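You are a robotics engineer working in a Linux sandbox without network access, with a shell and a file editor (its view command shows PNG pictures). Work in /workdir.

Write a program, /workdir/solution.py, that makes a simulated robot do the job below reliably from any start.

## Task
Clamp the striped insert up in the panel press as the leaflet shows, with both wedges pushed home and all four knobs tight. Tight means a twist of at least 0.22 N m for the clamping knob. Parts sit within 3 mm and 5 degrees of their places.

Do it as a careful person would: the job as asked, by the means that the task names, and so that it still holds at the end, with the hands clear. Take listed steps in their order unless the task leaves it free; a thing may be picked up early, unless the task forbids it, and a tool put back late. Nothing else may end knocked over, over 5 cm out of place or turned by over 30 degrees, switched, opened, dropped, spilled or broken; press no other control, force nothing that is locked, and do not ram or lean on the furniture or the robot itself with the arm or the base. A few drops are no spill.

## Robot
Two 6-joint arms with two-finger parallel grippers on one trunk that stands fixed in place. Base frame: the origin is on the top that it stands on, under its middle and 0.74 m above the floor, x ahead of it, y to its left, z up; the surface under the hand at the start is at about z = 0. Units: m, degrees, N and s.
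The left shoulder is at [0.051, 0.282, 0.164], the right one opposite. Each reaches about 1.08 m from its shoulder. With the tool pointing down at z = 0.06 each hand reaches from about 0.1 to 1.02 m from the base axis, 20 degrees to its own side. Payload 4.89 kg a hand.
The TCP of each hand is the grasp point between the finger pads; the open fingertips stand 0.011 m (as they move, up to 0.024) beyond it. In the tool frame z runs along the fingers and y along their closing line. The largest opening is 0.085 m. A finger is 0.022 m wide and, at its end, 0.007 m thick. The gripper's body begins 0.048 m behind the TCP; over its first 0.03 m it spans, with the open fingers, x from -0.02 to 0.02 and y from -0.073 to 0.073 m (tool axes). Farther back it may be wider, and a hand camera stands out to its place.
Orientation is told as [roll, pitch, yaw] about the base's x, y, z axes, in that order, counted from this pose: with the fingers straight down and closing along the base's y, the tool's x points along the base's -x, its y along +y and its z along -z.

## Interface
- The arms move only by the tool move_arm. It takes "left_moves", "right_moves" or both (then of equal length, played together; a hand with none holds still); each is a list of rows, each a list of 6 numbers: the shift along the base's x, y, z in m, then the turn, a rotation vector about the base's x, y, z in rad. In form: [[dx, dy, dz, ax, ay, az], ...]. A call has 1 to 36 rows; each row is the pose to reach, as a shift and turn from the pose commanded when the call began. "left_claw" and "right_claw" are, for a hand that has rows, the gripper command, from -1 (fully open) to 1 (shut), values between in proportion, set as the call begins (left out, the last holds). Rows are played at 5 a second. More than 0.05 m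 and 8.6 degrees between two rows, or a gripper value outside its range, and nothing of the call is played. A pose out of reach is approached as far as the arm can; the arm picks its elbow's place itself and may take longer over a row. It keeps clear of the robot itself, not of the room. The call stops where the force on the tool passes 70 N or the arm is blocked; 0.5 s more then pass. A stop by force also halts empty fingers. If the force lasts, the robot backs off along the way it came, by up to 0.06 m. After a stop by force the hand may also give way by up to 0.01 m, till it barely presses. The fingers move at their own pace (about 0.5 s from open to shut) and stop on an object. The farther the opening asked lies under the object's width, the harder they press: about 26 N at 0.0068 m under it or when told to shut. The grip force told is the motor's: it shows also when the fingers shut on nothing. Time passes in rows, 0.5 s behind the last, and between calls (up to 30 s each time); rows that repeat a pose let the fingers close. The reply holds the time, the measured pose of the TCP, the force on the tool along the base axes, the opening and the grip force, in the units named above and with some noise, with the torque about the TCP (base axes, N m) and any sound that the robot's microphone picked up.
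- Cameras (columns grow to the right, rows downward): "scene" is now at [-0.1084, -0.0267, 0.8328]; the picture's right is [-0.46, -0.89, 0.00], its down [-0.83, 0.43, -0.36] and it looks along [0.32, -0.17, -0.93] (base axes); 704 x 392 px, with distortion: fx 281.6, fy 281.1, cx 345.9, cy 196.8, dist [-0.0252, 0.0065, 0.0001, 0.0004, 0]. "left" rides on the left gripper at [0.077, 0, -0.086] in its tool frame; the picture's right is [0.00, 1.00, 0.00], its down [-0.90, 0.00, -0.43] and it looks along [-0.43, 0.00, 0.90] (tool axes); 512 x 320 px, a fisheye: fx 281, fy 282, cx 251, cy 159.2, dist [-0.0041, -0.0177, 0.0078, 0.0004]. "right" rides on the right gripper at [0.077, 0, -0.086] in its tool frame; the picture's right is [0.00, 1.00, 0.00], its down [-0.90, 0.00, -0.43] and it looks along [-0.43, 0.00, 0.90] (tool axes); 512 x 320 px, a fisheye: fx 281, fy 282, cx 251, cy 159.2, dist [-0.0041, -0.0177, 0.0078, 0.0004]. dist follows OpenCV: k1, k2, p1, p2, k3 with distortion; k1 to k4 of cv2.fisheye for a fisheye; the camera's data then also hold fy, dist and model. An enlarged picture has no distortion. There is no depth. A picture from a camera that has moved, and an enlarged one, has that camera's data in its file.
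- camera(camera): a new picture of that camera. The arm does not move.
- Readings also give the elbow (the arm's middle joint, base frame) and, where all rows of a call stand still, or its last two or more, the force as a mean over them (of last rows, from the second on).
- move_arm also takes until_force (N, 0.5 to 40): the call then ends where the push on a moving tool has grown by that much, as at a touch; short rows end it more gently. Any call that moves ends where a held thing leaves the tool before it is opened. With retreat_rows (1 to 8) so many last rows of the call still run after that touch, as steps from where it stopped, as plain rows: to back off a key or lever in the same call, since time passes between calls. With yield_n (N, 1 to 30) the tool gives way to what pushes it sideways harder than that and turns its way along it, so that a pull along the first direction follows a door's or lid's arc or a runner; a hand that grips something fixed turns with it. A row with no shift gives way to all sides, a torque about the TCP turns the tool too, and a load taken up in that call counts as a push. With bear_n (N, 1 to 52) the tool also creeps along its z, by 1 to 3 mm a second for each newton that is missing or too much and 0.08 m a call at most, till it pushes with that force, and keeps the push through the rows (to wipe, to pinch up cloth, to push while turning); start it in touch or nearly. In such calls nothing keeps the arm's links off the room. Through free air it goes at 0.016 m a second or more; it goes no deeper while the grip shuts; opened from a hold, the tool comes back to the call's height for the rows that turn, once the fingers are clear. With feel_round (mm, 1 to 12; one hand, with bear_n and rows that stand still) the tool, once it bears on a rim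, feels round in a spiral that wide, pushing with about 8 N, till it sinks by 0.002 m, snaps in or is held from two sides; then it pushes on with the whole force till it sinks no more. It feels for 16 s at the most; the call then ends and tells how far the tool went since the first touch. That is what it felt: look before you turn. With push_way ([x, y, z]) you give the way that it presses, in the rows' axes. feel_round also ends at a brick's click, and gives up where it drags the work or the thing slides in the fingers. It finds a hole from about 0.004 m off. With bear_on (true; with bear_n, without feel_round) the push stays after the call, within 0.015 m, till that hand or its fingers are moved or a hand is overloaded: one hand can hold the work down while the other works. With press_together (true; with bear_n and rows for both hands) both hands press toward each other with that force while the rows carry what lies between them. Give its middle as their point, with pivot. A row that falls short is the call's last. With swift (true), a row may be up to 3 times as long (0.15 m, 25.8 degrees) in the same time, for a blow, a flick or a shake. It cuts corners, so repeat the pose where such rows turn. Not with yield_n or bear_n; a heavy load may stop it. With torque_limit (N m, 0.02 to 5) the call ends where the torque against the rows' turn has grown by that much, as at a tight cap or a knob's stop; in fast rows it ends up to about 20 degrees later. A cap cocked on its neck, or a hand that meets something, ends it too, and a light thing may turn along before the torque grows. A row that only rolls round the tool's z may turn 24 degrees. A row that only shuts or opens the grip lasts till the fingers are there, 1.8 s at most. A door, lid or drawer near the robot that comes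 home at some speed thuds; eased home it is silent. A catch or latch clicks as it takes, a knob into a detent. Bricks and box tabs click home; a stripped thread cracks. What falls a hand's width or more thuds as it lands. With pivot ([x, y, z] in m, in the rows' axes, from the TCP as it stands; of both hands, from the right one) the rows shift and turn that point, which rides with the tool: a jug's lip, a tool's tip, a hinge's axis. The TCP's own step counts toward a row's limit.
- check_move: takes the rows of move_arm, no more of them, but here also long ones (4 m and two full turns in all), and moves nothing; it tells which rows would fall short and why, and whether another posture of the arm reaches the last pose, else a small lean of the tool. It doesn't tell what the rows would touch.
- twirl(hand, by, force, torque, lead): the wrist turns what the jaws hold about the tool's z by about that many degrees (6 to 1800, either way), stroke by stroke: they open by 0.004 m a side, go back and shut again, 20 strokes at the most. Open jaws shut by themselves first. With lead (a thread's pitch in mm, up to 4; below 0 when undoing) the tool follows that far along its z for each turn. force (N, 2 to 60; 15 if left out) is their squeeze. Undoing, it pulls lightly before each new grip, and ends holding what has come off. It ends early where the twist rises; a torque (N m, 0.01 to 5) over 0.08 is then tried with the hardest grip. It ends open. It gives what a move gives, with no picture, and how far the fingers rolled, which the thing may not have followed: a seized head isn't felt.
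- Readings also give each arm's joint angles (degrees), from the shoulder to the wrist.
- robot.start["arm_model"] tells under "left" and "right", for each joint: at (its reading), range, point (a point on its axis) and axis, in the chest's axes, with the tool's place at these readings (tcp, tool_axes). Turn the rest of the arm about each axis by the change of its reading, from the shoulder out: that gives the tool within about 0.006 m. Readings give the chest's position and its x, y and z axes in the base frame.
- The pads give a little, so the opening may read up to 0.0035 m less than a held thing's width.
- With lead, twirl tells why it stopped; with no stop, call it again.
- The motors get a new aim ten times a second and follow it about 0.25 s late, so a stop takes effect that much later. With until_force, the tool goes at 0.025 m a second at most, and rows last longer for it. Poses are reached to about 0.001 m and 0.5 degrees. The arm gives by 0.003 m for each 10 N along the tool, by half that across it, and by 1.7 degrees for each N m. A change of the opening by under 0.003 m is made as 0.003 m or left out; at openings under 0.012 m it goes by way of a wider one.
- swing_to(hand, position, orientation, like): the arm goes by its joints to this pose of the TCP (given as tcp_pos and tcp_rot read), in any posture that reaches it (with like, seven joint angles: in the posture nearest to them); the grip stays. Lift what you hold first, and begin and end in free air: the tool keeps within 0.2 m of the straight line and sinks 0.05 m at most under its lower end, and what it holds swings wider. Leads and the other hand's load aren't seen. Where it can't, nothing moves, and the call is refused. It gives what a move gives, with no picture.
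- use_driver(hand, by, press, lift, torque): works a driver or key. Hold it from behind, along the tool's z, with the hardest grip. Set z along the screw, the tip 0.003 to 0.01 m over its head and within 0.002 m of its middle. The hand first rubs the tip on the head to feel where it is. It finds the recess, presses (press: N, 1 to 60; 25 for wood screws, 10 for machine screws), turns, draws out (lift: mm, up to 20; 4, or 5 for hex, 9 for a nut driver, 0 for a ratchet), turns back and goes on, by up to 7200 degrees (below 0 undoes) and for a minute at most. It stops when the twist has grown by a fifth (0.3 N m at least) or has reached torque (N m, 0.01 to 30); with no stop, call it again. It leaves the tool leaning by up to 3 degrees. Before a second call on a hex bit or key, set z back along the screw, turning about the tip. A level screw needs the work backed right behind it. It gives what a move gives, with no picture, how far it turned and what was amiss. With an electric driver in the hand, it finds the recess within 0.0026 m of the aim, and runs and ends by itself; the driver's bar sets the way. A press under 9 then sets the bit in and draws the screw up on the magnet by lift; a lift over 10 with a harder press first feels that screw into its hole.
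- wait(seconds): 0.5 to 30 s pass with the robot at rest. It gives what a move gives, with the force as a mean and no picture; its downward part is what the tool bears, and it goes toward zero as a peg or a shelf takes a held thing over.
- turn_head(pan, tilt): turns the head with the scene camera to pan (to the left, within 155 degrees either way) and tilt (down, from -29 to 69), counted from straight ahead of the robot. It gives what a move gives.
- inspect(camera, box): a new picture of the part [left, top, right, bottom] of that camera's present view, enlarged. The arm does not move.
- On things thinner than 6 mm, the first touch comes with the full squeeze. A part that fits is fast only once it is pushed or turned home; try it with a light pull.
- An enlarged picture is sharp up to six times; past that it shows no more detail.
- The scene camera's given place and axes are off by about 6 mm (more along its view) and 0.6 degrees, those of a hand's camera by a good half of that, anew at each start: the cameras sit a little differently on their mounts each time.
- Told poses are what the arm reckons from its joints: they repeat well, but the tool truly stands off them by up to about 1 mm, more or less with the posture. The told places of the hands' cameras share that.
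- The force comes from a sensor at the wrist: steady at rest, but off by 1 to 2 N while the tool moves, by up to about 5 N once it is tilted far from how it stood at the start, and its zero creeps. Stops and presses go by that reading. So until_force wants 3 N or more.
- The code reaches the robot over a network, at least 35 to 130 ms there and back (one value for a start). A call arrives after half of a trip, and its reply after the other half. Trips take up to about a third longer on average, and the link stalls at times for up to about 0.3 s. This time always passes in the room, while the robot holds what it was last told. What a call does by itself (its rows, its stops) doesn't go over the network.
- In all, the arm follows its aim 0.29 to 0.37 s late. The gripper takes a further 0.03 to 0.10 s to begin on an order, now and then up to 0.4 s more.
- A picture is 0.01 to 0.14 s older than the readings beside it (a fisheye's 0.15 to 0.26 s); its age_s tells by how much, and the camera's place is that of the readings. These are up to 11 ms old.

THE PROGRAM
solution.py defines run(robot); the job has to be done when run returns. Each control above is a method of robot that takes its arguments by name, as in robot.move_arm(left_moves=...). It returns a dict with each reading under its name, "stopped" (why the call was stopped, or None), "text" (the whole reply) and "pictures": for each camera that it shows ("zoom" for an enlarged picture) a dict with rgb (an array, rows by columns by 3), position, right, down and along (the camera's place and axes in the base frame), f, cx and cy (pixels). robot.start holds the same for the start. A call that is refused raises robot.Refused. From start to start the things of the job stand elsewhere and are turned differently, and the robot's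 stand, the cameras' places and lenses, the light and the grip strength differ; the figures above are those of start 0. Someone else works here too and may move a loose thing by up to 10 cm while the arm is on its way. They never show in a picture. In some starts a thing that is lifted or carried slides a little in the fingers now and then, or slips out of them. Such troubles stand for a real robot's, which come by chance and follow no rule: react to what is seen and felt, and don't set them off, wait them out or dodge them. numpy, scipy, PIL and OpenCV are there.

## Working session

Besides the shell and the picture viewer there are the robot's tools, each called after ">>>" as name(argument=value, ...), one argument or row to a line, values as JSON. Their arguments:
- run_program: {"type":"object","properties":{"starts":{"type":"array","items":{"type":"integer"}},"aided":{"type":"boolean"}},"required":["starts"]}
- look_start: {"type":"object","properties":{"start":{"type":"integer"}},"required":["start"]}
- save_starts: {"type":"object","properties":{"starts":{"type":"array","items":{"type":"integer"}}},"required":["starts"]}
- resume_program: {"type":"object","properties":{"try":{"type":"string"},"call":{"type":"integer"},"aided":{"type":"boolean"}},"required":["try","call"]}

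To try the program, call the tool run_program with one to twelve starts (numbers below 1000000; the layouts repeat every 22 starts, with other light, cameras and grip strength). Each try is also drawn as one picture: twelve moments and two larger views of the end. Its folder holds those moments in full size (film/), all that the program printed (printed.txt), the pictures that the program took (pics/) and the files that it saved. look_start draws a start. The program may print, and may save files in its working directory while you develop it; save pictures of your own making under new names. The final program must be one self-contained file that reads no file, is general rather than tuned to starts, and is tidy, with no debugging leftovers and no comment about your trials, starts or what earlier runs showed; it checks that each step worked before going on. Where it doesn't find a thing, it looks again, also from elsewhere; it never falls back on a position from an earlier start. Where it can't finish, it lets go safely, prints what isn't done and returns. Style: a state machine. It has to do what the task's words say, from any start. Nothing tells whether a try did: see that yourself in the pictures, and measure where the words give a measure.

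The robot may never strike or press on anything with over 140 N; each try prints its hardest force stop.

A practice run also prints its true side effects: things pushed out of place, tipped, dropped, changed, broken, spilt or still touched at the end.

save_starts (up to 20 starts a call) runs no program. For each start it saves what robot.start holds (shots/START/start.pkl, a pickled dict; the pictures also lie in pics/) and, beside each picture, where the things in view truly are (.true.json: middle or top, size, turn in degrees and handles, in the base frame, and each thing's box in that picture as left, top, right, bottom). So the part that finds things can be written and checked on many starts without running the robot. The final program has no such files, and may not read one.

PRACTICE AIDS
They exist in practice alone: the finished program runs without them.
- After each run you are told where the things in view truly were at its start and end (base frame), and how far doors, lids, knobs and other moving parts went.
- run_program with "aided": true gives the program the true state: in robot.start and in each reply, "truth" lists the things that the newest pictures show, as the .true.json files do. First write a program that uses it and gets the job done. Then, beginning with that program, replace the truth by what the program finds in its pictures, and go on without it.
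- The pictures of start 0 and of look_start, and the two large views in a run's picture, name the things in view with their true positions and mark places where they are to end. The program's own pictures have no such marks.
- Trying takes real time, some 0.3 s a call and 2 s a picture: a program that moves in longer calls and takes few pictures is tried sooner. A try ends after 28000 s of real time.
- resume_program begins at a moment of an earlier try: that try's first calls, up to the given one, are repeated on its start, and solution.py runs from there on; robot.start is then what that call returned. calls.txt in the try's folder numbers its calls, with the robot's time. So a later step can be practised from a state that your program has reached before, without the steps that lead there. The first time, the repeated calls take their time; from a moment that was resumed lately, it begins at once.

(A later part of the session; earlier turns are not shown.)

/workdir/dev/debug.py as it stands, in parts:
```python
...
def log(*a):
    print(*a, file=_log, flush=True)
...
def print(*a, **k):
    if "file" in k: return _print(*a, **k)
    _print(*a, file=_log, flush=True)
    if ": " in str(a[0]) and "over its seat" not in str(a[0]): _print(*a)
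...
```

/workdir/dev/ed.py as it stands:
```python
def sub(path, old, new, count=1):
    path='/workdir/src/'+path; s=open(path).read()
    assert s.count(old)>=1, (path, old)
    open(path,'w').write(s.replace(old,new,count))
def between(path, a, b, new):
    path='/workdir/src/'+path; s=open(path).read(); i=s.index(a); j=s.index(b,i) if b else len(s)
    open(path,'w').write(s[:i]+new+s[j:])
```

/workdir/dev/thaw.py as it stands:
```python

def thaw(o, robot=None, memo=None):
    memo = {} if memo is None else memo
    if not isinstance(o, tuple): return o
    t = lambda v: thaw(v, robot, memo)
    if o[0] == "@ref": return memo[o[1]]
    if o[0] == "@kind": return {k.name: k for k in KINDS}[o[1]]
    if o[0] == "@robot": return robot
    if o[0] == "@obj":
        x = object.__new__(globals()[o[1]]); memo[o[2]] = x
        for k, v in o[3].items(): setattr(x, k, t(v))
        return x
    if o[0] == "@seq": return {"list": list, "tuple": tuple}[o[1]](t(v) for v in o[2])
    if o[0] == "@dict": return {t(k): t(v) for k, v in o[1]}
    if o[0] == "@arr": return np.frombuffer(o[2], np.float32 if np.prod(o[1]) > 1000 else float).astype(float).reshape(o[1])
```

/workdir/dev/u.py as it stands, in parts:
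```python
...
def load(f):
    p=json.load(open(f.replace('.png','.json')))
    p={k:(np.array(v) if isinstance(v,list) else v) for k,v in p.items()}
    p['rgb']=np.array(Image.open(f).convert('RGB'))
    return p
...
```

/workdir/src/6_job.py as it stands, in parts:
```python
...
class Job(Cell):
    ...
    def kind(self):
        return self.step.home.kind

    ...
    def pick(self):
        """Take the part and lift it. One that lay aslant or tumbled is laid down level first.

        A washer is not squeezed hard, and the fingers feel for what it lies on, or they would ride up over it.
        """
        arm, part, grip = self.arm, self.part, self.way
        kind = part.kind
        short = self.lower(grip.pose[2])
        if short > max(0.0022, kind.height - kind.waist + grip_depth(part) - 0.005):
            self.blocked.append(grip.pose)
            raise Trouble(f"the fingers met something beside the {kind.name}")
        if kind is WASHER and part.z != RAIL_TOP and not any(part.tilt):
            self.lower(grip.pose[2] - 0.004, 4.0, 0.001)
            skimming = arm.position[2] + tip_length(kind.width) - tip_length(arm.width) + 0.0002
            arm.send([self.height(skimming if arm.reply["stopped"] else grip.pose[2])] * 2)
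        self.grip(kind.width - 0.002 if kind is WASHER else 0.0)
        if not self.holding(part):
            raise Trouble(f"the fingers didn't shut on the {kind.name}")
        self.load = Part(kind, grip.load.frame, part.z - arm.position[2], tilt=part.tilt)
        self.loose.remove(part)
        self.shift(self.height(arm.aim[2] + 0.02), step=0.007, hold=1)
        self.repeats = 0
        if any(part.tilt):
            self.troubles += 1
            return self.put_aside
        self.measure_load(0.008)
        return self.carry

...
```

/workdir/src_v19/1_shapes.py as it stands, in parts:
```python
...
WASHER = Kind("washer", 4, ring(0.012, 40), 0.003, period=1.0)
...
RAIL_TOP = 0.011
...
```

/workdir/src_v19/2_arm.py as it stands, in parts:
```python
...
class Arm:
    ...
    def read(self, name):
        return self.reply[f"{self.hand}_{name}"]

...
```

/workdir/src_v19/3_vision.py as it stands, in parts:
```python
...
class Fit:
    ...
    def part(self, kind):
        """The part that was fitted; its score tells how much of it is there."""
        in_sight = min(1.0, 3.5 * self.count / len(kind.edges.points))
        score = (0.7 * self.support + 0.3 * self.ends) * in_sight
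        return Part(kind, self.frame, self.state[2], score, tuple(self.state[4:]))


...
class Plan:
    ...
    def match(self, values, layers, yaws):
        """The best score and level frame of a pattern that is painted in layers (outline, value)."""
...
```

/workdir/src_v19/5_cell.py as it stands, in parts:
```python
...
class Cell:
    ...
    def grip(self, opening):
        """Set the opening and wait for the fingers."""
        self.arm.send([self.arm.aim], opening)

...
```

```bash
cd /workdir && sed -n 330,600p src/6_job.py; cat dev/debug.py dev/inject.py dev/ev.py
```

```text
            seen = self.inspect_seat(part, 0.006)
        if seen is not None:
            part.frame = seen.frame
            off = seen.frame - home.frame
            self.repeats += 1
            if part.kind is WEDGE and not -0.0012 < off[1] * np.sign(home.frame[1]) < 0.0015 and self.repeats < 4:
                return self.drive_wedge
            if part.kind.length == BAR.length and off[0] < -0.0018 and self.repeats < 3:
                return self.push_up
        elif part.kind is not KNOB:
            self.seated.remove(part)
            self.placed, self.lost_at = None, spot[:2]
            raise Trouble(f"the {part.kind.name} doesn't show in its place")
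        return self.tick_off

    def tick_off(self):
        self.steps.pop(0)
        self.placed, self.lost_at, self.blocked, self.troubles, self.repeats = None, None, [], 0, 0
        return self.approach

    # -- the knobs

    def start_thread(self):
        """Turn the knob a little on its stud; a light pull tells whether it has caught the thread."""
        arm = self.arm
        lowest = sweep(arm, arm.aim, self.room())[1]
        arm.send([self.height(arm.position[2] - 0.001)] * 2)
        arm.screw(np.clip(arm.aim[3] - lowest, 5.0, 60.0), 8.0, LEAD, torque_limit=0.2)
        pose = self.height(arm.position[2])
        arm.send([pose + [0, 0, 0.002, 0]] * 3)
        if arm.position[2] - pose[2] < 0.001:
            arm.send([pose])
            self.note_placed()
            return self.run_down
        self.repeats += 1
        if self.repeats % 3 == 0:
            raise Trouble("the knob doesn't catch the thread")
        self.rise(0.012, 0.0)
        return self.carry

    def wind(self, most, rate, torque):
        """Screw the knob in the fingers down in strokes, to this torque; how far it turned."""
        arm, turned = self.arm, 0.0
        highest, lowest = sweep(arm, arm.aim, self.room())
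        while turned < most - 1:
            if arm.aim[3] - lowest < 5:
                self.grip(KNOB_OPENING)
                if not arm.screw(arm.aim[3] - highest, 23.0):
                    raise Trouble(f"the hand was stopped: {arm.reply['stopped']}")
                self.grip(0.0)
            if not self.holding(self.slack_knobs[0]):
                raise Trouble("the fingers didn't shut on the knob")
            before = arm.aim[3]
            went_on = arm.screw(min(before - lowest, most - turned, 36 * rate), rate, LEAD, torque_limit=torque)
            turned += before - arm.aim[3]
            if not went_on:
                if "torque" not in (arm.reply["stopped"] or ""):
                    raise Trouble(f"the hand was stopped: {arm.reply['stopped']}")
                break
        self.grip(KNOB_OPENING)
        self.rise(0.0, 0.125)
        return turned

    def run_down(self):
        """Run the knob down to just over its washer: tightened alone, it would tip the caul."""
        self.wind(RUN_DOWN - 60, 23.0, 0.2)
        return self.check

    def tighten(self):
        """Tighten the knobs in turn. One is done when, at a later visit, it hardly gives any more."""
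        if not self.slack_knobs:
            return self.finish
        knob, room = self.slack_knobs[0], self.room()
        for arm in sorted(self.arms, key=lambda arm: arm is not self.arm):
            pose = pose_at(compose(arm.press, knob.frame), knob.body.top - 0.011 + tip_length(KNOB.width))
            pose[3] = sweep(arm, pose, room)[0]
            if self.reach([Grip(pose, KNOB_OPENING)], 0.03, lambda other, _: 0.0 if other is arm else np.inf):
                break
        else:
            raise Trouble("no hand can get at a knob")
        if self.lower(pose[2]) > 0.003:
            raise Trouble("the fingers met something beside the knob")
        self.grip(0.0)
        turned = self.wind(2400.0, 9.0, TIGHT)
        if turned > 2390:
            raise Trouble("a knob turns without getting tight")
        self.slack_knobs.pop(0)
        self.repeats += 1
        if turned > 30 and self.repeats < 20:
            self.slack_knobs.append(knob)
        return self.tighten

    def finish(self):
        for arm in self.arms:
            self.park(arm)
        return self.report

    def report(self):
        missing = [f"{self.wanted.count(kind)} x {kind.name}" for kind in KINDS if kind in self.wanted]
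        undone = [f"not in place: {', '.join(missing)}"] if missing else []
        undone += [f"knobs not tight: {len(self.slack_knobs)}"] if self.slack_knobs else []
        print("Not done: " + "; ".join(undone) if undone else "Done: the insert is clamped up in the press.")
        return None

    # -- when something goes wrong

    def recover(self):
        """Get the hand up and find out what it holds."""
        arm = self.arm
        arm.wait()
        arm.resync()
        if self.load is not None and self.holding(self.load):
            if not self.load.tumbled:
                self.load.tilt = (20.0, 0.0)
            self.rise(0.02, 0.0 if not arm.lean.any() else CRUISE)
            return self.put_aside
        if self.load is not None:
            self.load, self.lost_at = None, arm.aim[:2].copy()
        if self.part in self.loose:
            self.loose.remove(self.part)
        if arm.read("grasp_force") > 5 and arm.width > 0.002:
            self.grip(min(arm.width + 0.007, FULL_OPENING))
        self.rise(0.0)
        if not self.surveyed:
            return self.survey
        if not self.steps:
            return self.tighten
        return self.search if self.placed is None else self.check

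    def set_down(self):
        """Lower the load till it rests on something, let go of it and draw the fingers back."""
        arm, load = self.arm, self.load
        self.lower(0.015, step=0.003)
        self.grip(arm.width + 0.012)
        self.load, self.lost_at = None, arm.position[:2] + 0.02 * arm.axes[:2, 2]
        if not load.tumbled and not arm.lean.any():
            self.loose.append(Part(load.kind, compose(level(arm.pose), load.frame), 0.0, 1.0))
        self.shift(arm.aim - [*(0.035 * arm.axes[:, 2]), 0.0], step=0.006)
        self.rise()

    def free_spots(self, sides):
        """Poses on the bench with room for the load and for a lean to one of these sides, each with its side."""
        arm, room, spots = self.arm, self.room(), []
        boxes = np.vstack([hand_boxes(arm.width + 0.014), part_box(self.load)])
        for spot in itertools.product(np.arange(-0.26, 0.25, 0.03), np.arange(-0.39, 0.4, 0.03)):
            point = to_world(self.press, spot)
            near = room.near(point, 0.4 if sides else 0.25)
            for turn, side in itertools.product(range(0, 360, 30 if sides else 90), sides or (None,)):
                pose = np.array([*point, tip_length(arm.width) + 0.002, arm.aim[3] + turn])
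                cost = (self.effort(arm, pose) + min(3.0, max(self.effort(other, pose) for other in self.arms))
                        + 2 * np.linalg.norm(point - arm.aim[:2]) + abs(wrap(turn)) / 200)
                space = 0.03 * (cost < np.inf and abs(point[1]) < 0.46 and max(point[0], arm.side * point[1]) > 0.12)
                if sides and space:
                    space = 1.5 * space_to_lean(arm, level(pose) + [0, 0, side], near) * (abs(arm.roll(pose)) < 130)
                if space > 0.006 and near.clearance(pose, boxes) > 0.006:
                    spots.append((cost - 150 * near.clearance(pose, boxes, space), pose, side))
        return [spot[1:] for spot in sorted(spots, key=lambda spot: spot[0])]

    def put_aside(self):
        """Set the load down on a free spot of the bench, to take it anew; a tumbled one with the hand leaning."""
        tried = list(self.blocked)
        choices = dict.fromkeys((righting(self.load, self.arm.width), ()))
        for pose, side in itertools.chain.from_iterable(map(self.free_spots, choices)):
            if len(tried) > 30 or any(np.linalg.norm(pose[:2] - other[:2]) < 0.05 for other in tried):
                continue
            tried.append(pose)
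            path = self.route(pose + [0, 0, 0.045 if side is None else 0.06, 0], pose)
            if path:
                self.travel(path)
                if side is not None:
                    self.blocked.append(pose)
                    self.lean_over(turn_z(pose[3] + side)[:, 1])
                    self.blocked.pop()
                elif len(choices) > 1:
                    self.cramped = self.arm
                self.set_down()
                if self.troubles >= PATIENCE:
                    return self.finish
                return self.search if self.missing else self.approach
        raise Trouble(f"there is no room to set the {self.load.kind.name} down")

    def lean_over(self, axis):
        """Turn the load about this axis. A knob that has far to go is first taken anew with the hand leaning back."""
        arm, above = self.arm, self.arm.aim
        if self.load.kind is KNOB and self.load.up[2] < 0.34:
            self.lower(0.015, step=0.003)
            self.grip(KNOB_OPENING)
            head = self.load.placed(level(arm.pose), arm.position[2]).middle.clip([-1.0, -1.0, 0.012])
            pose = np.r_[head + Rotation.from_rotvec(LEAN_BACK * axis).apply([0.0, 0.0, 0.017]), above[3]]
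            self.shift(pose + [0, 0, 0.01, 0])
            arm.lean_to(LEAN_BACK * axis)
            self.lower(pose[2], step=0.003)
            self.grip(0.0)
            self.shift(above)
        arm.lean_to(LEAN * axis)

    def lies_ready(self, step, part):
        """Whether a loose part lies in this step's place, or needs no more than the usual push to get there."""
        home = step.home
        x, y, yaw = relative(self.press, part.frame) - home.frame
        if part.kind is WEDGE:
            near = abs(x) < 0.006 and -0.008 < y * np.sign(home.frame[1]) < 0.05
        elif part.kind.length == BAR.length:
            near = -0.04 < x < 0.002 and abs(y) < 0.002
        else:
            near = math.hypot(x, y) < 0.002
        return near and abs(wrap(yaw, part.kind.period)) < 8 and abs(part.z - home.z) < 0.003 and part.up[2] > 0.995

    def search(self):
        """Find a missing part again: near where it was, on the press, in a new overview, then all over the bench."""
        kind = self.kind
        if self.lost_at is not None:
            self.scan(kind, self.lost_at, self.wanted)
            for spot in (self.lost_at, self.press[:2]):
                if self.missing:
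                    self.scan(kind, spot, self.wanted)
        for step, part in itertools.product(self.due, self.at_hand):
            if kind is not KNOB and self.lies_ready(step, part):
                self.choose(step)
                self.loose.remove(part)
                self.note_placed()
                self.placed.frame = relative(self.press, part.frame)
                return self.check
        if not self.at_hand:
            views = self.overview()
            seen = fit_edges(views, PRESS_EDGES, self.scene_press.state, [0.001, 0.001, 0.001, 0.2, 0, 0],
                             self.bodies()[len(PRESS_BODY):])
            self.map_parts(views, seen, [kind], self.wanted)
        for spot in itertools.product((0.0, -0.22, 0.22), (0.0, -0.2, 0.2, -0.4, 0.4)):
            if not self.at_hand:
                self.scan(kind, to_world(self.press, spot), self.wanted)
        if not self.at_hand:
            self.troubles += 3
            self.vacant = []
            raise Trouble(f"no {kind.name} is in sight")
        return self.approach

    def give_up(self):
        """Put down what is held and clear the hands, as far as that can be done."""
        excess = self.troubles - PATIENCE
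        if excess > 4:
            return self.report
        self.arm.wait()
        if self.load is None or not self.holding(self.load):
            self.load = None
            self.grip(min(self.arm.width + 0.007, FULL_OPENING))
        elif excess < 2:
            return self.put_aside
        else:
            self.set_down()
        return self.finish


def run(robot):
    job = Job(robot)
    job.run(job.survey)


# ---- development only: logging
import pickle, time, traceback
np.set_printoptions(precision=4, suppress=True, linewidth=170)
_log = open("log.txt", "w")
def log(*a):
    print(*a, file=_log, flush=True)
_print = print
def print(*a, **k):
    if "file" in k: return _print(*a, **k)
    _print(*a, file=_log, flush=True)
    if ": " in str(a[0]) and "over its seat" not in str(a[0]): _print(*a)
_fit = fit_edges
def fit_edges(views, edges, state, spread, *a, **k):
    f = _fit(views, edges, state, spread, *a, **k)
    import sys
    who = sys._getframe(1).f_code.co_name
    if who != "refine":
        log("   fit", who, "d", np.round((f.state - np.array(state)) * [1e3, 1e3, 1e3, 1, 1, 1], 2), "sup", round(f.support, 2), f.count, *([np.round(f.mount * [1e3, 1e3, 1e3, 1, 1, 1], 2)] if k.get("mount_spread") else []))
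    return f
CALLS = [0]
class Counted:
    def __init__(self, robot): self._r = robot
    def __getattr__(self, name):
        v = getattr(self._r, name)
        if name in ("start", "Refused"): return v
        def call(*a, **k):
            CALLS[0] += 1
            r = v(*a, **k)
            if name == "check_move":
                bad = [r[x] for x in r if "short" in x]
                if bad: log("   #", CALLS[0], "check", str(bad)[:90])
            elif name == "inspect": log("   #", CALLS[0], "inspect", k)
            elif name in ("twirl",) or "feel_round" in k: log("   #", CALLS[0], name, {x: y for x, y in k.items() if "moves" not in x}, {x: y for x, y in r.items() if not x.startswith(("left_", "right_", "chest", "head", "text", "pictures", "truth"))})
            return r
        return call
_send = Arm.send
def send(self, path, opening=None, **o):
    ok = _send(self, path, opening, **o)
    log("   #", CALLS[0], self.hand[0], len(path), np.round(path[-1], 4), "" if opening is None else round(opening, 4), o or "", "err", np.round((self.position - path[-1][:3]) * 1e3, 1), self.read("tcp_rot")[:2], "F", self.force, "w", self.width, (self.reply["stopped"] or "")[:150], *[(x, y) for x, y in self.reply.items() if "sound" in x or "heard" in x])
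    return ok
Arm.send = send
_look = Arm.look
def look(self, points):
    v = _look(self, points)
    w = copy.copy(v); w.logs = None; w.rgb = v.rgb.astype(np.uint8); w.cover = [(p.outline, p.foot, p.top) for p in v.cover]
    j = JOB[0]
    pickle.dump(dict(view=vars(w), pose=self.pose, width=self.width, press=j.press, load=None if j.load is None else (j.load.kind.name, j.load.frame, j.load.z),
                     seated=[(p.kind.name, p.frame, p.z) for p in j.seated], loose=[(p.kind.name, p.frame, p.z) for p in j.loose]), open(f"look_{CALLS[0]}.pkl", "wb"))
    return v
Arm.look = look
JOB = [None]
_init = Job.__init__
def init(self, robot):
    JOB[0] = self; _init(self, robot)
Job.__init__ = init
def freeze(o, memo=None):
    memo = {} if memo is None else memo
    if id(o) in memo: return ("@ref", memo[id(o)][0])
    if isinstance(o, Kind): return ("@kind", o.name)
    if isinstance(o, Counted): return ("@robot",)
    if type(o).__name__ in ("Job", "Arm", "Part", "Prism", "Step", "Grip", "Room", "Fit", "Load"):
        memo[id(o)] = (len(memo), o)
        return ("@obj", type(o).__name__, memo[id(o)][0], {k: freeze(v, memo) for k, v in vars(o).items()})
    if isinstance(o, (list, tuple)): return ("@seq", type(o).__name__, [freeze(v, memo) for v in o])
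    if isinstance(o, dict): return ("@dict", [(freeze(k, memo), freeze(np.zeros((*v.shape[:2], 0)) if k == "rgb" else v, memo)) for k, v in o.items() if k not in ("pictures", "text", "truth")])
    if isinstance(o, np.ndarray): return ("@arr", o.shape, o.astype(np.float32 if o.size > 1000 else float).tobytes())
    if isinstance(o, np.generic): return o.item()
    if callable(o): return None
    return o
def _wrap(name):
    f = getattr(Job, name)
    def g(self):
        log("==", name, self.steps[0].home.kind.name if self.steps else "", "call", CALLS[0], "t", round(self.arm.reply["t"]), "cpu", round(time.process_time()))
        with open(f"state_{CALLS[0]}_{name}.pkl", "wb") as fh: pickle.dump(freeze(self), fh)
        return f(self)
    g.__name__ = name
    setattr(Job, name, g)
for _n, _f in list(vars(Job).items()):
    if hasattr(_f, '__code__') and _f.__code__.co_argcount == 1 and _n not in ("run", "note_placed", "set_down"): _wrap(_n)
_run = run
def run(robot):
    try: _run(Counted(robot))
    except Exception:
        log(traceback.format_exc()); raise
_wind = Job.wind
def wind(self, *a):
    t = _wind(self, *a); log("   wound", round(t)); return t
Job.wind = wind


# ---- development only: drop parts on purpose on the way, to practise the recovery
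import random
RNG = [None]; DROPS = {}
def truth_of(job, kind):
    out = []
    for t in job.arm.reply.get("truth") or TRUTH[0] or []:
        if kind.name.split()[-1] in t["name"] and kind.name.split()[0] in t["name"]:
            out.append((t["centre"], t["yaw"], t["tilt"], t["foot_top_z"]))
    return out
TRUTH = [None]
_getattr = Counted.__getattr__
def getattr2(self, name):
    v = _getattr(self, name)
    if name != "inspect": return v
    def call(*a, **k):
        r = v(*a, **k); TRUTH[0] = r.get("truth"); return r
    return call
Counted.__getattr__ = getattr2
_travel = Cell.travel
def travel(self, path, opening=None):
    import sys
    if RNG[0] is None: RNG[0] = random.Random(int(1e4 * sum(self.robot.start["right_tcp_pos"])) + int(sum(p["rgb"].sum() for p in self.robot.start.get("pictures", {}).values())))
    rng = RNG[0]
    if path and self.load is not None and sys._getframe(1).f_code.co_name == "carry":
        key = len(self.steps)
        if DROPS.get(key, 0) < 1 and rng.random() < CHANCE.get(self.load.kind.name, 0.3):
            DROPS[key] = DROPS.get(key, 0) + 1
            cut = max(1, min(len(path), int(len(path) * (0.05 + 1.1 * rng.random() ** 0.6))))
            _travel(self, path[:cut], opening)
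            self.arm.send([self.arm.aim] * 2, self.arm.width + 0.008)
            self.arm.send([self.arm.aim], 0.0)
            log("   dropped at", self.arm.aim)
            raise Trouble("injected slip")
    return _travel(self, path, opening)
Cell.travel = travel
CHANCE = {"washer": 0.5, "knob": 0.5, "caul": 0.5, "wedge": 0.5}
_scan = Cell.scan
def scan(self, kind, point, wanted):
    _scan(self, kind, point, wanted)
    log("   scan", kind.name, point, "found", [(p.state, round(p.score, 2)) for p in self.loose if p.kind is kind and p.distance(point) < .25])
    log("   truth", [t for t in truth_of(self, kind) if np.hypot(t[0][0] - point[0], t[0][1] - point[1]) < .25])
Cell.scan = scan
# python3 dev/ev.py RUN START [before] [after] [pattern]: the log around each trouble
import sys,re
run,st=sys.argv[1:3]; b=int(sys.argv[3]) if len(sys.argv)>3 else 6; a=int(sys.argv[4]) if len(sys.argv)>4 else 0
pat=sys.argv[5] if len(sys.argv)>5 else ''
L=open(f'/workdir/runs/{run}_start{st}/log.txt').read().splitlines()
seen=set()
def short(l):
    l=re.sub(r'; the commanded pose.*','',l); l=re.sub(r'\s+',' ',l); l=l.replace("the force on the tool changed by as much as was asked","F").replace("{'until_force': ","{uf ").replace("'camera': ","").replace("'box': ","")
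    return l[:170]
for i,l in enumerate(L):
    if re.match(r'[a-z_]+: ',l) and re.search(pat,l) and (l not in seen or pat):
        seen.add(l); print('-----',st); print('\n'.join(short(x) for x in L[max(0,i-b):i+1+a]))
```

```bash
cd /workdir && python3 dev/ev.py 028 0 5 0 "didn't shut on the washer" | head -50; python3 dev/ev.py 028 5 5 0 "didn't shut on the washer" | head -50
```

```text
----- 0
== close_in washer call 358 t 624 cpu 46
 # 360 l 6 [ 0.33 0.2075 0.0637 -15. ] 0.038 err [ 0.3 0.6 -0.2] [0.3, -0.1] F [ 0.1 -0.5 1.5] w 0.0378 
== pick washer call 360 t 626 cpu 46
 # 361 l 8 [ 0.33 0.2075 0.0337 -15. ] {uf 6.0} err [ 0.3 0.6 -0.3] [0.3, -0.1] F [ 0. -1.3 1.5] w 0.0378 
 # 362 l 1 [ 0.33 0.2075 0.0337 -15. ] 0.022 err [ 0.3 0.6 -0.4] [0.3, -0.1] F [ 0.4 -1.4 1.5] w 0.023 
pick: the fingers didn't shut on the washer
----- 0
== close_in washer call 395 t 667 cpu 51
 # 397 l 6 [ 0.2587 0.2101 0.0637 -15. ] 0.038 err [1. 0.1 0.6] [-0.1, 0.1] F [ 0. -0.7 1.2] w 0.0382 
== pick washer call 397 t 670 cpu 51
 # 398 l 8 [ 0.2597 0.2102 0.0337 -14.7999] {uf 6.0} err [-0.4 0. -0.3] [-0.1, 0.1] F [ 0.3 -0.5 1. ] w 0.0382 
 # 399 l 1 [ 0.2597 0.2102 0.0337 -14.7999] 0.022 err [-0.5 0. -0.2] [0.0, -0.4] F [ 0.1 -0.9 0.8] w 0.0226 
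pick: the fingers didn't shut on the washer
----- 0
== close_in washer call 413 t 689 cpu 56
 # 415 l 6 [ 0.2583 0.2106 0.0637 -15. ] 0.038 err [ 0.1 -0.2 -0.1] [-0.2, 0.0] F [ 0. -0.7 1.1] w 0.0382 
== pick washer call 415 t 691 cpu 56
 # 416 l 8 [ 0.2583 0.2106 0.0337 -15. ] {uf 6.0} err [ 0.1 0.4 -0.3] [-0.2, 0.1] F [-0.3 -1.4 1.3] w 0.0382 
 # 417 l 1 [ 0.2583 0.2106 0.0337 -15. ] 0.022 err [ 0.1 0.4 -0.3] [-0.2, 0.0] F [-0.2 -1.1 1.4] w 0.0226 
pick: the fingers didn't shut on the washer
----- 0
== close_in washer call 431 t 710 cpu 62
 # 433 l 6 [ 0.2097 0.2076 0.0637 -15. ] 0.038 err [ 0.2 -0.5 -0.2] [0.1, 0.3] F [-0.1 -1. 1.5] w 0.0382 
== pick washer call 433 t 713 cpu 62
 # 434 l 8 [ 0.2097 0.2076 0.0337 -15. ] {uf 6.0} err [-0.2 -0.3 0.1] [0.1, 0.3] F [-0.2 -0.8 0.8] w 0.0382 
 # 435 l 1 [ 0.2097 0.2076 0.0337 -15. ] 0.022 err [-0.2 -0.3 0.1] [0.1, 0.3] F [-0.2 -0.7 0.9] w 0.023 
pick: the fingers didn't shut on the washer
----- 0
== close_in washer call 449 t 732 cpu 67
 # 451 l 6 [ 0.2114 0.207 0.0612 -8.5382] 0.038 err [-0. 0.6 0.4] [0.1, -0.1] F [ 0.7 -0.8 0.9] w 0.0374 
== pick washer call 451 t 734 cpu 67
 # 452 l 8 [ 0.2114 0.207 0.0312 -8.5382] {uf 6.0} err [ 0.1 0.5 -0.1] [0.1, -0.1] F [ 0.4 -0.6 1.4] w 0.0374 
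 # 453 l 1 [ 0.2114 0.207 0.0312 -8.5382] 0.022 err [ 0.1 0.5 -0.2] [0.1, -0.1] F [ 0.1 -0.6 1.3] w 0.023 
pick: the fingers didn't shut on the washer
----- 0
== pick washer call 488 t 783 cpu 73
 # 489 l 8 [ 0.2584 0.2295 0.0242 -90. ] {uf 6.0} err [-0.3 0.6 1.7] [0.1, -0.4] F [ 0.1 -0.4 2.3] w 0.0374 stopped in row 8 (left hand): F
 # 490 l 6 [ 0.2581 0.2301 0.0202 -89.8997] {uf 4.0} err [ 0.1 -0.3 5.8] [0.1, 0.1] F [-0.6 -0.6 1.9] w 0.0374 stopped in row 4 (left hand): F
 # 491 l 2 [ 0.2582 0.2298 0.0273 -89.9001] err [-0.1 0.2 -0.4] [0.1, 0.1] F [-0.6 -0.7 1.3] w 0.0374 
 # 492 l 1 [ 0.2582 0.2298 0.0273 -89.9001] 0.022 err [ 0. 0.2 -0. ] [-0.1, 0.1] F [ 0.2 -0.9 1.2] w 0.0226 
pick: the fingers didn't shut on the washer
----- 0
== pick washer call 508 t 809 cpu 78
 # 509 l 8 [ 0.2575 0.2343 0.0242 -90. ] {uf 6.0} err [-0.3 -0.1 -0.1] [0.1, 0.0] F [ 0.8 -0.4 1.1] w 0.0382 
 # 510 l 4 [ 0.2575 0.2343 0.0202 -90. ] {uf 4.0} err [-0.6 0. 2.9] [0.1, 0.0] F [ 0.2 -0.7 1.6] w 0.0382 stopped in row 4 (left hand): F
 # 511 l 2 [ 0.2569 0.2343 0.0245 -90. ] err [ 0. -0.2 -0.6] [0.1, 0.0] F [ 0.2 -0.7 1. ] w 0.0382 
 # 512 l 1 [ 0.2569 0.2343 0.0245 -90. ] 0.022 err [ 0.4 -0.3 -0.1] [-0.1, 0.0] F [ 0. -0.7 0.4] w 0.0226 
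pick: the fingers didn't shut on the washer
----- 0
----- 5
== close_in washer call 344 t 609 cpu 46
 # 346 l 6 [0.3904 0.2082 0.0637 0. ] 0.038 err [ 0. -0.1 -0.1] [0.2, -0.2] F [ 0. -0.8 0.2] w 0.0384 
== pick washer call 346 t 611 cpu 46
 # 347 l 8 [0.3904 0.2082 0.0337 0. ] {uf 6.0} err [-0.2 0. 0.3] [0.2, -0.2] F [-0.3 -0.5 0.2] w 0.0384 
 # 348 l 1 [0.3904 0.2082 0.0337 0. ] 0.022 err [-0.2 0. 0.3] [0.2, -0.2] F [-0.5 -0.4 0.3] w 0.024 
pick: the fingers didn't shut on the washer
----- 5
== close_in washer call 362 t 634 cpu 51
 # 364 l 6 [0.3903 0.2078 0.0637 0. ] 0.038 err [-0.4 0.3 -0.3] [0.0, 0.1] F [-0.3 -0.5 -0.3] w 0.0379 
== pick washer call 364 t 636 cpu 51
 # 365 l 8 [0.3903 0.2078 0.0337 0. ] {uf 6.0} err [0.4 0.4 0.1] [0.0, 0.1] F [-0.3 -0.9 -0.1] w 0.0379 
 # 366 l 1 [0.3903 0.2078 0.0337 0. ] 0.022 err [0.3 0.3 0.1] [0.0, 0.1] F [-0.2 -1. 0.1] w 0.024 
pick: the fingers didn't shut on the washer
----- 5
== close_in washer call 380 t 659 cpu 55
 # 382 l 6 [0.3895 0.2082 0.0637 0. ] 0.038 err [-0.5 -0.3 -0.3] [0.0, 0.1] F [-0.1 -0.8 -0.3] w 0.0384 
== pick washer call 382 t 662 cpu 55
 # 383 l 8 [0.3895 0.2082 0.0337 0. ] {uf 6.0} err [-0.5 -0.3 0.1] [0.0, 0.1] F [-0.2 -0.9 0.2] w 0.0384 
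 # 384 l 1 [0.3895 0.2082 0.0337 0. ] 0.022 err [-0.2 -0.3 -0.5] [0.0, 0.1] F [-0.1 -0.1 -0.2] w 0.0235 
pick: the fingers didn't shut on the washer
----- 5
== close_in washer call 398 t 685 cpu 60
 # 400 l 6 [0.3895 0.2084 0.0637 0. ] 0.038 err [-0.1 -0.3 0. ] [-0.1, 0.0] F [ 0. -0.7 0. ] w 0.0379 
== pick washer call 400 t 687 cpu 60
 # 401 l 8 [0.3895 0.2084 0.0337 0. ] {uf 6.0} err [-0.3 -0.3 0.2] [0.0, 0.0] F [-0.4 -0.7 -0.3] w 0.0379 
 # 402 l 1 [0.3895 0.2084 0.0337 0. ] 0.022 err [-0.4 -0.3 0.1] [-0.1, 0.0] F [-0.5 -0.9 -0.1] w 0.0235 
pick: the fingers didn't shut on the washer
----- 5
== close_in washer call 416 t 711 cpu 65
 # 418 l 6 [0.3893 0.2082 0.0637 0. ] 0.038 err [0.3 0.2 0.1] [-0.1, 0.0] F [-0.9 -0.7 -0.5] w 0.0379 
== pick washer call 418 t 714 cpu 65
 # 419 l 8 [0.3893 0.2082 0.0337 0. ] {uf 6.0} err [ 0.3 0.3 -0.3] [-0.1, 0.1] F [-0.2 0. -0.4] w 0.0379 
 # 420 l 1 [0.3893 0.2082 0.0337 0. ] 0.022 err [ 0.3 0.3 -0.3] [-0.1, 0.0] F [-0.1 0. 0.1] w 0.0233 
pick: the fingers didn't shut on the washer
----- 5
== close_in washer call 434 t 732 cpu 70
 # 436 l 6 [0.3882 0.2094 0.0637 0. ] 0.038 err [0. 0.3 0.5] [0.3, -0.2] F [ 0.2 -0.4 0.6] w 0.0379 
== pick washer call 436 t 734 cpu 70
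 # 437 l 8 [0.3882 0.2094 0.0337 0. ] {uf 6.0} err [0. 0.2 0.3] [0.3, -0.2] F [-0.2 -0.5 0.5] w 0.0379 
 # 438 l 1 [0.3882 0.2094 0.0337 0. ] 0.022 err [0. 0.2 0.4] [0.3, -0.2] F [-0.4 -0.4 0.7] w 0.0233 
pick: the fingers didn't shut on the washer
----- 5
== close_in washer call 452 t 753 cpu 74
 # 454 l 6 [0.3876 0.2096 0.0637 0. ] 0.038 err [-0.3 0.3 -0.2] [-0.3, -0.1] F [-0.1 -0.6 -0.2] w 0.0379 
== pick washer call 454 t 755 cpu 75
 # 455 l 8 [0.3876 0.2096 0.0337 0. ] {uf 6.0} err [ 0.1 0. -0.2] [-0.3, 0.0] F [-0.3 -1.1 0. ] w 0.0379 
 # 456 l 1 [0.3876 0.2096 0.0337 0. ] 0.022 err [ 0.1 0. -0.1] [-0.3, -0.1] F [ 0.2 -1.3 -0.1] w 0.0233 
pick: the fingers didn't shut on the washer
----- 5
```

```bash
cd /workdir && for s in 1 3 4 9 10 12 17; do echo $s; grep -A4 "== pick washer" runs/028_start$s/log.txt | grep " 0.022 " | sed 's/.*err//' | cut -c1-100; done; grep -n "grasp" runs/028_start0/calls.txt | head -3; sed -n 1,5p runs/028_start0/calls.txt
```

```text
1
 [0.1 0.5 0.6] [0.5, 0.0] F [-0.9  3.5  2.7] w 0.0239 
 [0.6 0.6 0.8] [0.3, -0.1] F [-0.2 -0.1  1.4] w 0.0235 
 [-0.2  0.2 -0.7] [0.1, -0.1] F [-0.6  0.2  1.1] w 0.0231 
 [ 0.1  0.4 -0.4] [0.1, 0.1] F [-0.4  0.   0.5] w 0.0231 
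3
 [-0.6  0.1  0.2] [-0.2, 0.3] F [-0.5 -0.7  1. ] w 0.0241 
 [-0.2 -0.   1.2] [0.1, 0.0] F [-1.5  0.8  3.2] w 0.0241 
 [ 0.5 -0.3  0.5] [0.0, 0.1] F [-0.9 -0.2  1. ] w 0.0238 
 [ 0.5 -0.5  1. ] [-0.3, 0.0] F [-0.1 -0.7  0.8] w 0.0241 
4
 [-0.1  0.5 -0.2] [0.2, -0.2] F [ 0.7 -0.8  0. ] w 0.0235 
 [0.2 0.3 0.9] [0.0, 0.0] F [0.3 2.9 0.8] w 0.024 
 [-0.1 -0.   0.3] [0.1, -0.1] F [0.1 0.4 0.4] w 0.0235 
 [0.2 0.1 0.3] [-0.1, 0.0] F [-0.2  0.1  0.4] w 0.0235 
9
 [-0.1  0.2  0. ] [0.1, 0.1] F [-0.1 -0.2  0.3] w 0.0231 
 [ 0.5 -0.1  0.6] [0.1, -0.1] F [-0.2 -0.2  0.2] w 0.024 
 [-0.   0.   1.1] [-0.2, 0.2] F [-0.7 -0.8  2.4] w 0.0236 
 [-0.1  0.1  0.1] [-0.1, 0.1] F [-0.5 -0.3  0. ] w 0.0236 
10
 [ 0.  -0.3 -0.3] [0.2, 0.1] F [ 0.3  0.2 -0.3] w 0.024 
 [-0.3 -0.8  0. ] [0.2, 0.2] F [ 0.2 -0.2  0.3] w 0.024 
 [-0.  -0.1  0.3] [-0.3, 0.1] F [ 0.2  0.4 -0.3] w 0.0235 
 [0.3 0.3 0.2] [-0.4, 0.1] F [-0.1 -0.5 -0.1] w 0.0227 
 [-0.2 -0.3  0.9] [-0.2, 0.0] F [-0.9 -2.4  1.5] w 0.0227 
12
 [-0.  -0.5  0.2] [0.0, -0.3] F [0.3 0.1 0.9] w 0.0239 
 [-0.  -0.6  0.4] [-0.1, -0.3] F [ 0.6  0.2 -0.2] w 0.0236 
 [-0.2 -0.6  0.4] [-0.2, -0.4] F [-0.4 -0.2  0.8] w 0.0239 
 [-0.2  0.2 -0.2] [-0.2, -0.1] F [0.1 0.5 0.4] w 0.0239 
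 [-0.1 -0.   0.3] [0.0, -0.2] F [0.2 0.  0.5] w 0.0236 
17
 [-0.1 -0.3  1.2] [-0.1, -0.2] F [ 0.8 -0.8  4.1] w 0.0241 
 [-0.3 -0.6 -0.3] [-0.1, -0.4] F [0.2 0.3 0.2] w 0.0238 
 [ 0.  -0.4  0.8] [0.0, -0.2] F [-0.9  1.2  3.4] w 0.0241 
 [ 0.2 -0.2  0.2] [0.0, -0.3] F [0.3 0.7 0.7] w 0.0241 
1 7.9 s move_arm
2 9.0 s move_arm
3 16.9 s move_arm
4 18.8 s move_arm
5 20.1 s turn_head
```

```bash
cd /workdir && cat dev/lib.py | head -60; python3 - <<'E'
import sys,glob,re
sys.path.insert(0,'dev')
from lib import *
import pickle
def find(o,key,out):
    if isinstance(o,tuple) and o and o[0]=='@dict':
        for k,v in o[1]:
            if isinstance(k,str) and key in k: out.append((k,v))
    elif isinstance(o,tuple) and o and o[0]=='@obj':
        for v in o[3].values(): find(v,key,out)
    elif isinstance(o,tuple) and o and o[0]=='@seq':
        for v in o[2]: find(v,key,out)
for s in (0,5,6,7,1,3,4,9,10):
    L=open(f'runs/028_start{s}/log.txt').read().splitlines()
    row=[]
    for l in L:
        m=re.match(r'== (recover|carry|seat) washer call (\d+)',l)
        if m and m.group(1)!='seat':
            o=pickle.load(open(f'runs/028_start{s}/state_{m.group(2)}_{m.group(1)}.pkl','rb'))
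            out=[];find(o,'left_grasp',out);w=[];find(o,'left_width',w)
            row.append((m.group(1)[0],out[0][1],w[0][1]))
    print(s,row)
E
```

```text
import glob,sys,time
sys.path.insert(0,'/workdir/dev');sys.path.insert(0,'/workdir')
from u import load,truth,rect,tri,onz
from PIL import Image
exec(''.join(open(f).read() for f in sorted(glob.glob('/workdir/src/*.py'))))
np.set_printoptions(precision=4,suppress=True,linewidth=170)
def draw(view,edges,state,im=None,col=(0,255,0)):
    if im is None: im=view.rgb.astype(np.uint8).copy()
    for a in view.project(posed(state,edges.points[~edges.lower])):
        if abs(a).max()<2000: cv2.circle(im,(int(round(a[0])),int(round(a[1]))),0,col,-1)
    return im
import pickle
KN={k.name:k for k in KINDS}
def getlook(f):
    L=pickle.load(open(f,'rb')); v=View.__new__(View); v.__dict__.update(L['view'])
    v.rgb=v.rgb.astype(np.float32); v.logs=np.log(cv2.GaussianBlur(v.rgb,(0,0),0.7)+20); v.cover=[Prism(*c) for c in v.cover]
    L['view']=v
    if L['load']: L['load']=Part(KN[L['load'][0]],*L['load'][1:])
    for k in ('seated','loose'): L[k]=[Part(KN[p[0]],*p[1:]) for p in L[k]]
    return L
def draw2(view,edges,state,im=None,col=(0,255,0)):
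    if im is None: im=view.rgb.astype(np.uint8).copy()
    P=posed(state,edges.points); n=posed(state,edges.points+edges.normals)-P
    k=view.shows(P)&(~edges.lower|(((view.eye-P)*n).sum(1)>.003))
    for a in view.project(P[k]): cv2.circle(im,(int(round(a[0])),int(round(a[1]))),1,col,-1)
    return im
exec(open('/workdir/dev/thaw.py').read())
def getstate(f): return thaw(pickle.load(open(f,'rb')))
0 [('c', 17.4, 0.0242), ('r', 2.7, 0.023), ('c', 17.7, 0.023), ('r', 1.3, 0.0226), ('r', 1.3, 0.0226), ('r', 1.8, 0.023), ('r', 3.3, 0.023), ('c', 16.9, 0.0238), ('r', 2.0, 0.0226), ('r', 1.3, 0.0226), ('r', 1.6, 0.0226), ('r', 0.3, 0.0218), ('r', 1.3, 0.0226), ('c', 24.7, 0.023)]
5 [('r', 2.2, 0.024), ('r', 3.2, 0.024), ('r', 3.3, 0.0235), ('r', 3.5, 0.0235), ('r', 2.7, 0.0233), ('r', 2.5, 0.0233), ('r', 1.8, 0.0233), ('r', 2.7, 0.0233), ('r', 3.0, 0.0233)]
6 [('r', 1.5, 0.0231), ('r', 3.8, 0.0231), ('r', 1.5, 0.0227), ('r', 2.8, 0.0227), ('c', 20.5, 0.0241), ('c', 33.5, 0.0231), ('r', 2.7, 0.0231), ('c', 20.8, 0.0241), ('c', 20.5, 0.0237)]
7 [('r', 2.4, 0.0232), ('r', 2.0, 0.0227), ('r', 3.3, 0.0232), ('r', 0.0, 0.0225), ('r', 2.0, 0.0227), ('r', 3.5, 0.0232), ('r', 0.5, 0.0227), ('r', 2.1, 0.0227)]
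1 [('c', 31.0, 0.0), ('c', 31.0, 0.0), ('c', 31.0, 0.0), ('c', 31.0, 0.0)]
3 [('c', 20.7, 0.0241), ('c', 20.9, 0.0241), ('c', 16.5, 0.0238), ('c', 20.9, 0.0241)]
4 [('c', 23.5, 0.0), ('c', 23.5, 0.0), ('c', 23.5, 0.0), ('c', 23.5, 0.0)]
9 [('c', 29.9, 0.0231), ('c', 18.1, 0.024), ('c', 17.2, 0.0236), ('c', 17.4, 0.0236)]
10 [('c', 17.1, 0.024), ('c', 17.2, 0.024), ('c', 16.9, 0.0235), ('r', 1.9, 0.0227), ('c', 28.8, 0.0227)]
```

```bash
cd /workdir && PYTHONPATH=dev python3 - <<'E'
from ed import *
sub('src/6_job.py','''        if kind is WASHER and part.z != RAIL_TOP and not any(part.tilt):
''','''        flat_washer = kind is WASHER and part.z != RAIL_TOP and not any(part.tilt)
        if flat_washer:
''')
sub('src/6_job.py','self.grip(kind.width - 0.002 if kind is WASHER else 0.0)','self.grip(kind.width - 0.004 if flat_washer else 0.0)')
sub('src/6_job.py','A washer is not squeezed hard, and the fingers feel for what it lies on, or they would ride up over it.','The fingers feel for what a flat washer lies on and shut only a little on it, or they would ride up over it.')
E
python3 dev/ev.py 028 6 12 0 "knob" | head -90
```

```text
----- 6
 # 661 l 4 [ 0.1995 -0.1794 0.125 -124.4 ] err [-0.3 -0.3 -0.3] [-0.3, 0.2] F [ 0.3 -0.7 0. ] w 0.0432 
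 wound 1440
== check knob call 661 t 1163 cpu 88
 # 662 inspect {'left', [191, 128, 316, 239]}
 fit press_in d [ 0.24 -0.42 0. 0.03 0. 0. ] sup 0.97 29
 fit inspect_seat d [ 0.06 -0.01 1.42 -22.82 0. 0. ] sup 0.79 96
== tick_off knob call 662 t 1163 cpu 88
== approach knob call 662 t 1163 cpu 88
 # 664 l 36 [ 0.5445 0.1528 0.1202 -90. ] 0.085 err [-0.2 -0.6 -0.2] [-0.4, -0.1] F [-0.9 -0.9 -0.9] w 0.0848 
 # 665 l 1 [ 0.5445 0.1528 0.1202 -90. ] 0.085 err [-0.2 -0.7 -0.2] [-0.4, -0.1] F [-1. -0.6 -0.8] w 0.0848 
 # 666 inspect {'left', [259, 66, 389, 194]}
== close_in knob call 666 t 1172 cpu 89
close_in: there is no room to take the knob
----- 6
 fit fit_stray d [ 0.4 -1.06 -5.15 6.93 0.79 4.19] sup 0.5 223
 fit fit_stray d [ 3.13 -1.83 -3.34 5.78 2.68 5.92] sup 0.5 236
 fit fit_stray d [ 1.01 -1.17 -4. 7.83 2.24 3.68] sup 0.45 220
 fit fit_stray d [ -0.97 0.61 -5.18 -14.36 -3.07 -5.45] sup 0.43 242
 fit fit_stray d [ 3.83 -1.61 -3. -1.65 -1.13 -2.52] sup 0.56 243
 fit fit_stray d [ 4.29 -1.37 -1.26 -3.51 -1.57 -2.11] sup 0.48 256
 fit fit_stray d [ 0.17 -0.3 -0.68 -0.09 0.07 -0.22] sup 0.54 254
 fit fit_stray d [ 0.35 -0.98 -2.43 0.53 -1.05 -0.43] sup 0.55 256
 fit fit_stray d [ 0.67 -1.34 -3.09 0.44 -1.33 -0.2 ] sup 0.52 254
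 scan knob [0.6026 0.1561] found [(array([ 0.603 , 0.1562, 0. , -41.0699, 0. , 0. ]), np.float64(0.95))]
 truth []
== approach knob call 677 t 1186 cpu 110
approach: no hand can get at a knob
----- 6
 fit fit_stray d [ 3.56 -1.47 0.85 0.91 -1.65 -3.81] sup 0.58 206
 fit fit_stray d [ 3.15 -1.12 1.14 -0.22 1.22 1.64] sup 0.65 247
 fit fit_stray d [ 5.5 -0.05 1.3 8.58 3.22 5.57] sup 0.57 258
 fit fit_stray d [ 3.07 -2.49 -1.11 1.37 -0.25 -3.63] sup 0.51 172
 fit fit_stray d [ 1.94 -2.01 -2.38 0.72 0.69 -0.75] sup 0.62 181
 fit fit_stray d [ 1.68 -1.47 -1.77 0.14 0.08 -0.13] sup 0.57 200
 fit fit_stray d [ 0.37 -0.51 -0.82 0.68 -2.26 -0.39] sup 0.52 249
 fit fit_stray d [ 1.81 -3.08 -1.98 -4.53 -0.59 -3.56] sup 0.5 243
 fit fit_stray d [ 1.03 -1.34 -2.33 0.08 0.49 -0.42] sup 0.52 248
 scan knob [0.603 0.1562] found [(array([ 0.6029, 0.1564, 0. , 19.4416, 0. , 0. ]), np.float64(0.96))]
 truth []
== approach knob call 688 t 1215 cpu 132
approach: no hand can get at a knob
----- 6
 fit fit_stray d [ 0.22 -0.44 -0.65 0.46 -0. 0.65] sup 0.45 232
 fit fit_stray d [-0.33 -2.37 1.34 0.44 0.26 -0.26] sup 0.4 219
 fit fit_stray d [ 0.18 -2.53 -0.51 0.61 -0.9 0.6 ] sup 0.41 211
 fit fit_stray d [-1.13 -0.06 -0.33 -0.09 0.48 0.07] sup 0.55 291
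 fit fit_stray d [ 0.29 -0.64 -4.17 -0.09 -0.66 -0.17] sup 0.55 273
 fit fit_stray d [-1.26 -0.71 -4.32 -0.79 1.84 -0.48] sup 0.55 271
 fit fit_stray d [ 1.68 -0.83 -1.82 -0.88 1.41 2.24] sup 0.59 145
 fit fit_stray d [ 5.48 1.31 3.24 -5.22 -0.9 8.4 ] sup 0.66 192
 fit fit_stray d [3.52 2.11 2.12 5.65 2.06 7.31] sup 0.6 195
 scan knob [0.6029 0.1564] found [(array([ 0.603 , 0.1564, 0. , -40.6496, 0. , 0. ]), np.float64(0.95))]
 truth []
== approach knob call 699 t 1246 cpu 148
approach: no hand can get at a knob
----- 6
 fit fit_stray d [-1.24 -2.77 -0.23 -5.5 4.44 6.09] sup 0.62 202
 fit fit_stray d [-0.74 -2.32 4.46 -4.17 4.29 6.94] sup 0.51 224
 fit fit_stray d [-0.44 -4.06 -1.23 9.8 1.6 11.17] sup 0.57 184
 fit fit_stray d [ -1.08 -3.93 1.1 -21.78 6.7 10.84] sup 0.53 128
 fit fit_stray d [ 1.71 -2.82 1.93 -22.73 8.19 8.41] sup 0.63 193
 fit fit_stray d [-0.33 -5.85 2.62 -7.29 1.25 21.21] sup 0.59 102
 fit fit_stray d [-0.07 -0.74 -2.26 0.8 -1.76 -0.26] sup 0.56 250
 fit fit_stray d [ 2.01 -1.03 0.1 0.35 -0.56 -0.08] sup 0.54 257
 fit fit_stray d [-0.12 -1.05 -3.24 0.38 -0.15 -0.29] sup 0.58 245
 scan knob [0.603 0.1564] found [(array([ 0.6029, 0.1562, 0. , -40.9262, 0. , 0. ]), np.float64(0.97))]
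 truth []
== approach knob call 710 t 1271 cpu 169
approach: no hand can get at a knob
----- 6
 fit fit_stray d [ 2.04 0.27 1.7 -0.3 -1.77 1.82] sup 0.56 209
 fit fit_stray d [ 2.06 0.73 0.79 -0.79 2.05 4.06] sup 0.64 209
 fit fit_stray d [3.11 0.71 4.29 0.22 2.1 3.54] sup 0.56 241
 fit fit_stray d [ 0.23 -0.59 -5.54 2.58 1.31 7.04] sup 0.49 215
 fit fit_stray d [ 0.52 -1.59 -4.05 3.17 1.18 2.76] sup 0.51 181
 fit fit_stray d [ 0.68 -0.81 -3.3 10.53 2.4 -0.56] sup 0.5 181
 fit fit_stray d [-1.85 2.16 4.39 -0.66 -1.72 0.52] sup 0.49 232
 fit fit_stray d [-1.58 2.38 4.43 1.24 2.27 -0.86] sup 0.42 235
 fit fit_stray d [-1.78 -0.05 -0.03 -2.24 -0.37 -0.43] sup 0.48 243
 scan knob [0.6029 0.1562] found [(array([ 0.6029, 0.1563, 0. , -41.4212, 0. , 0. ]), np.float64(0.96))]
 truth []
== approach knob call 721 t 1300 cpu 188
approach: no hand can get at a knob
----- 6
 fit fit_stray d [-1.02 -1.42 -5.61 -0.2 -1.23 0.42] sup 0.59 234
 fit fit_stray d [ 2.41 -1.86 -5.07 5.15 0.69 1.84] sup 0.62 234
 fit fit_stray d [ 1.24 -1.37 -3.82 8.88 1.76 2.6 ] sup 0.51 235
 fit fit_stray d [ 0.84 1.95 -0.67 -0.92 0.02 2.85] sup 0.46 216
 fit fit_stray d [ 0.74 2.02 -1.1 -1.2 -0.34 2.22] sup 0.46 223Traceback (most recent call last):
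  File "<stdin>", line 2, in <module>
  File "/workdir/dev/ed.py", line 2, in sub
    path='/workdir/src/'+path; s=open(path).read()
                                 ~~~~^^^^^^
FileNotFoundError: [Errno 2] No such file or directory: '/workdir/src/src/6_job.py'
```

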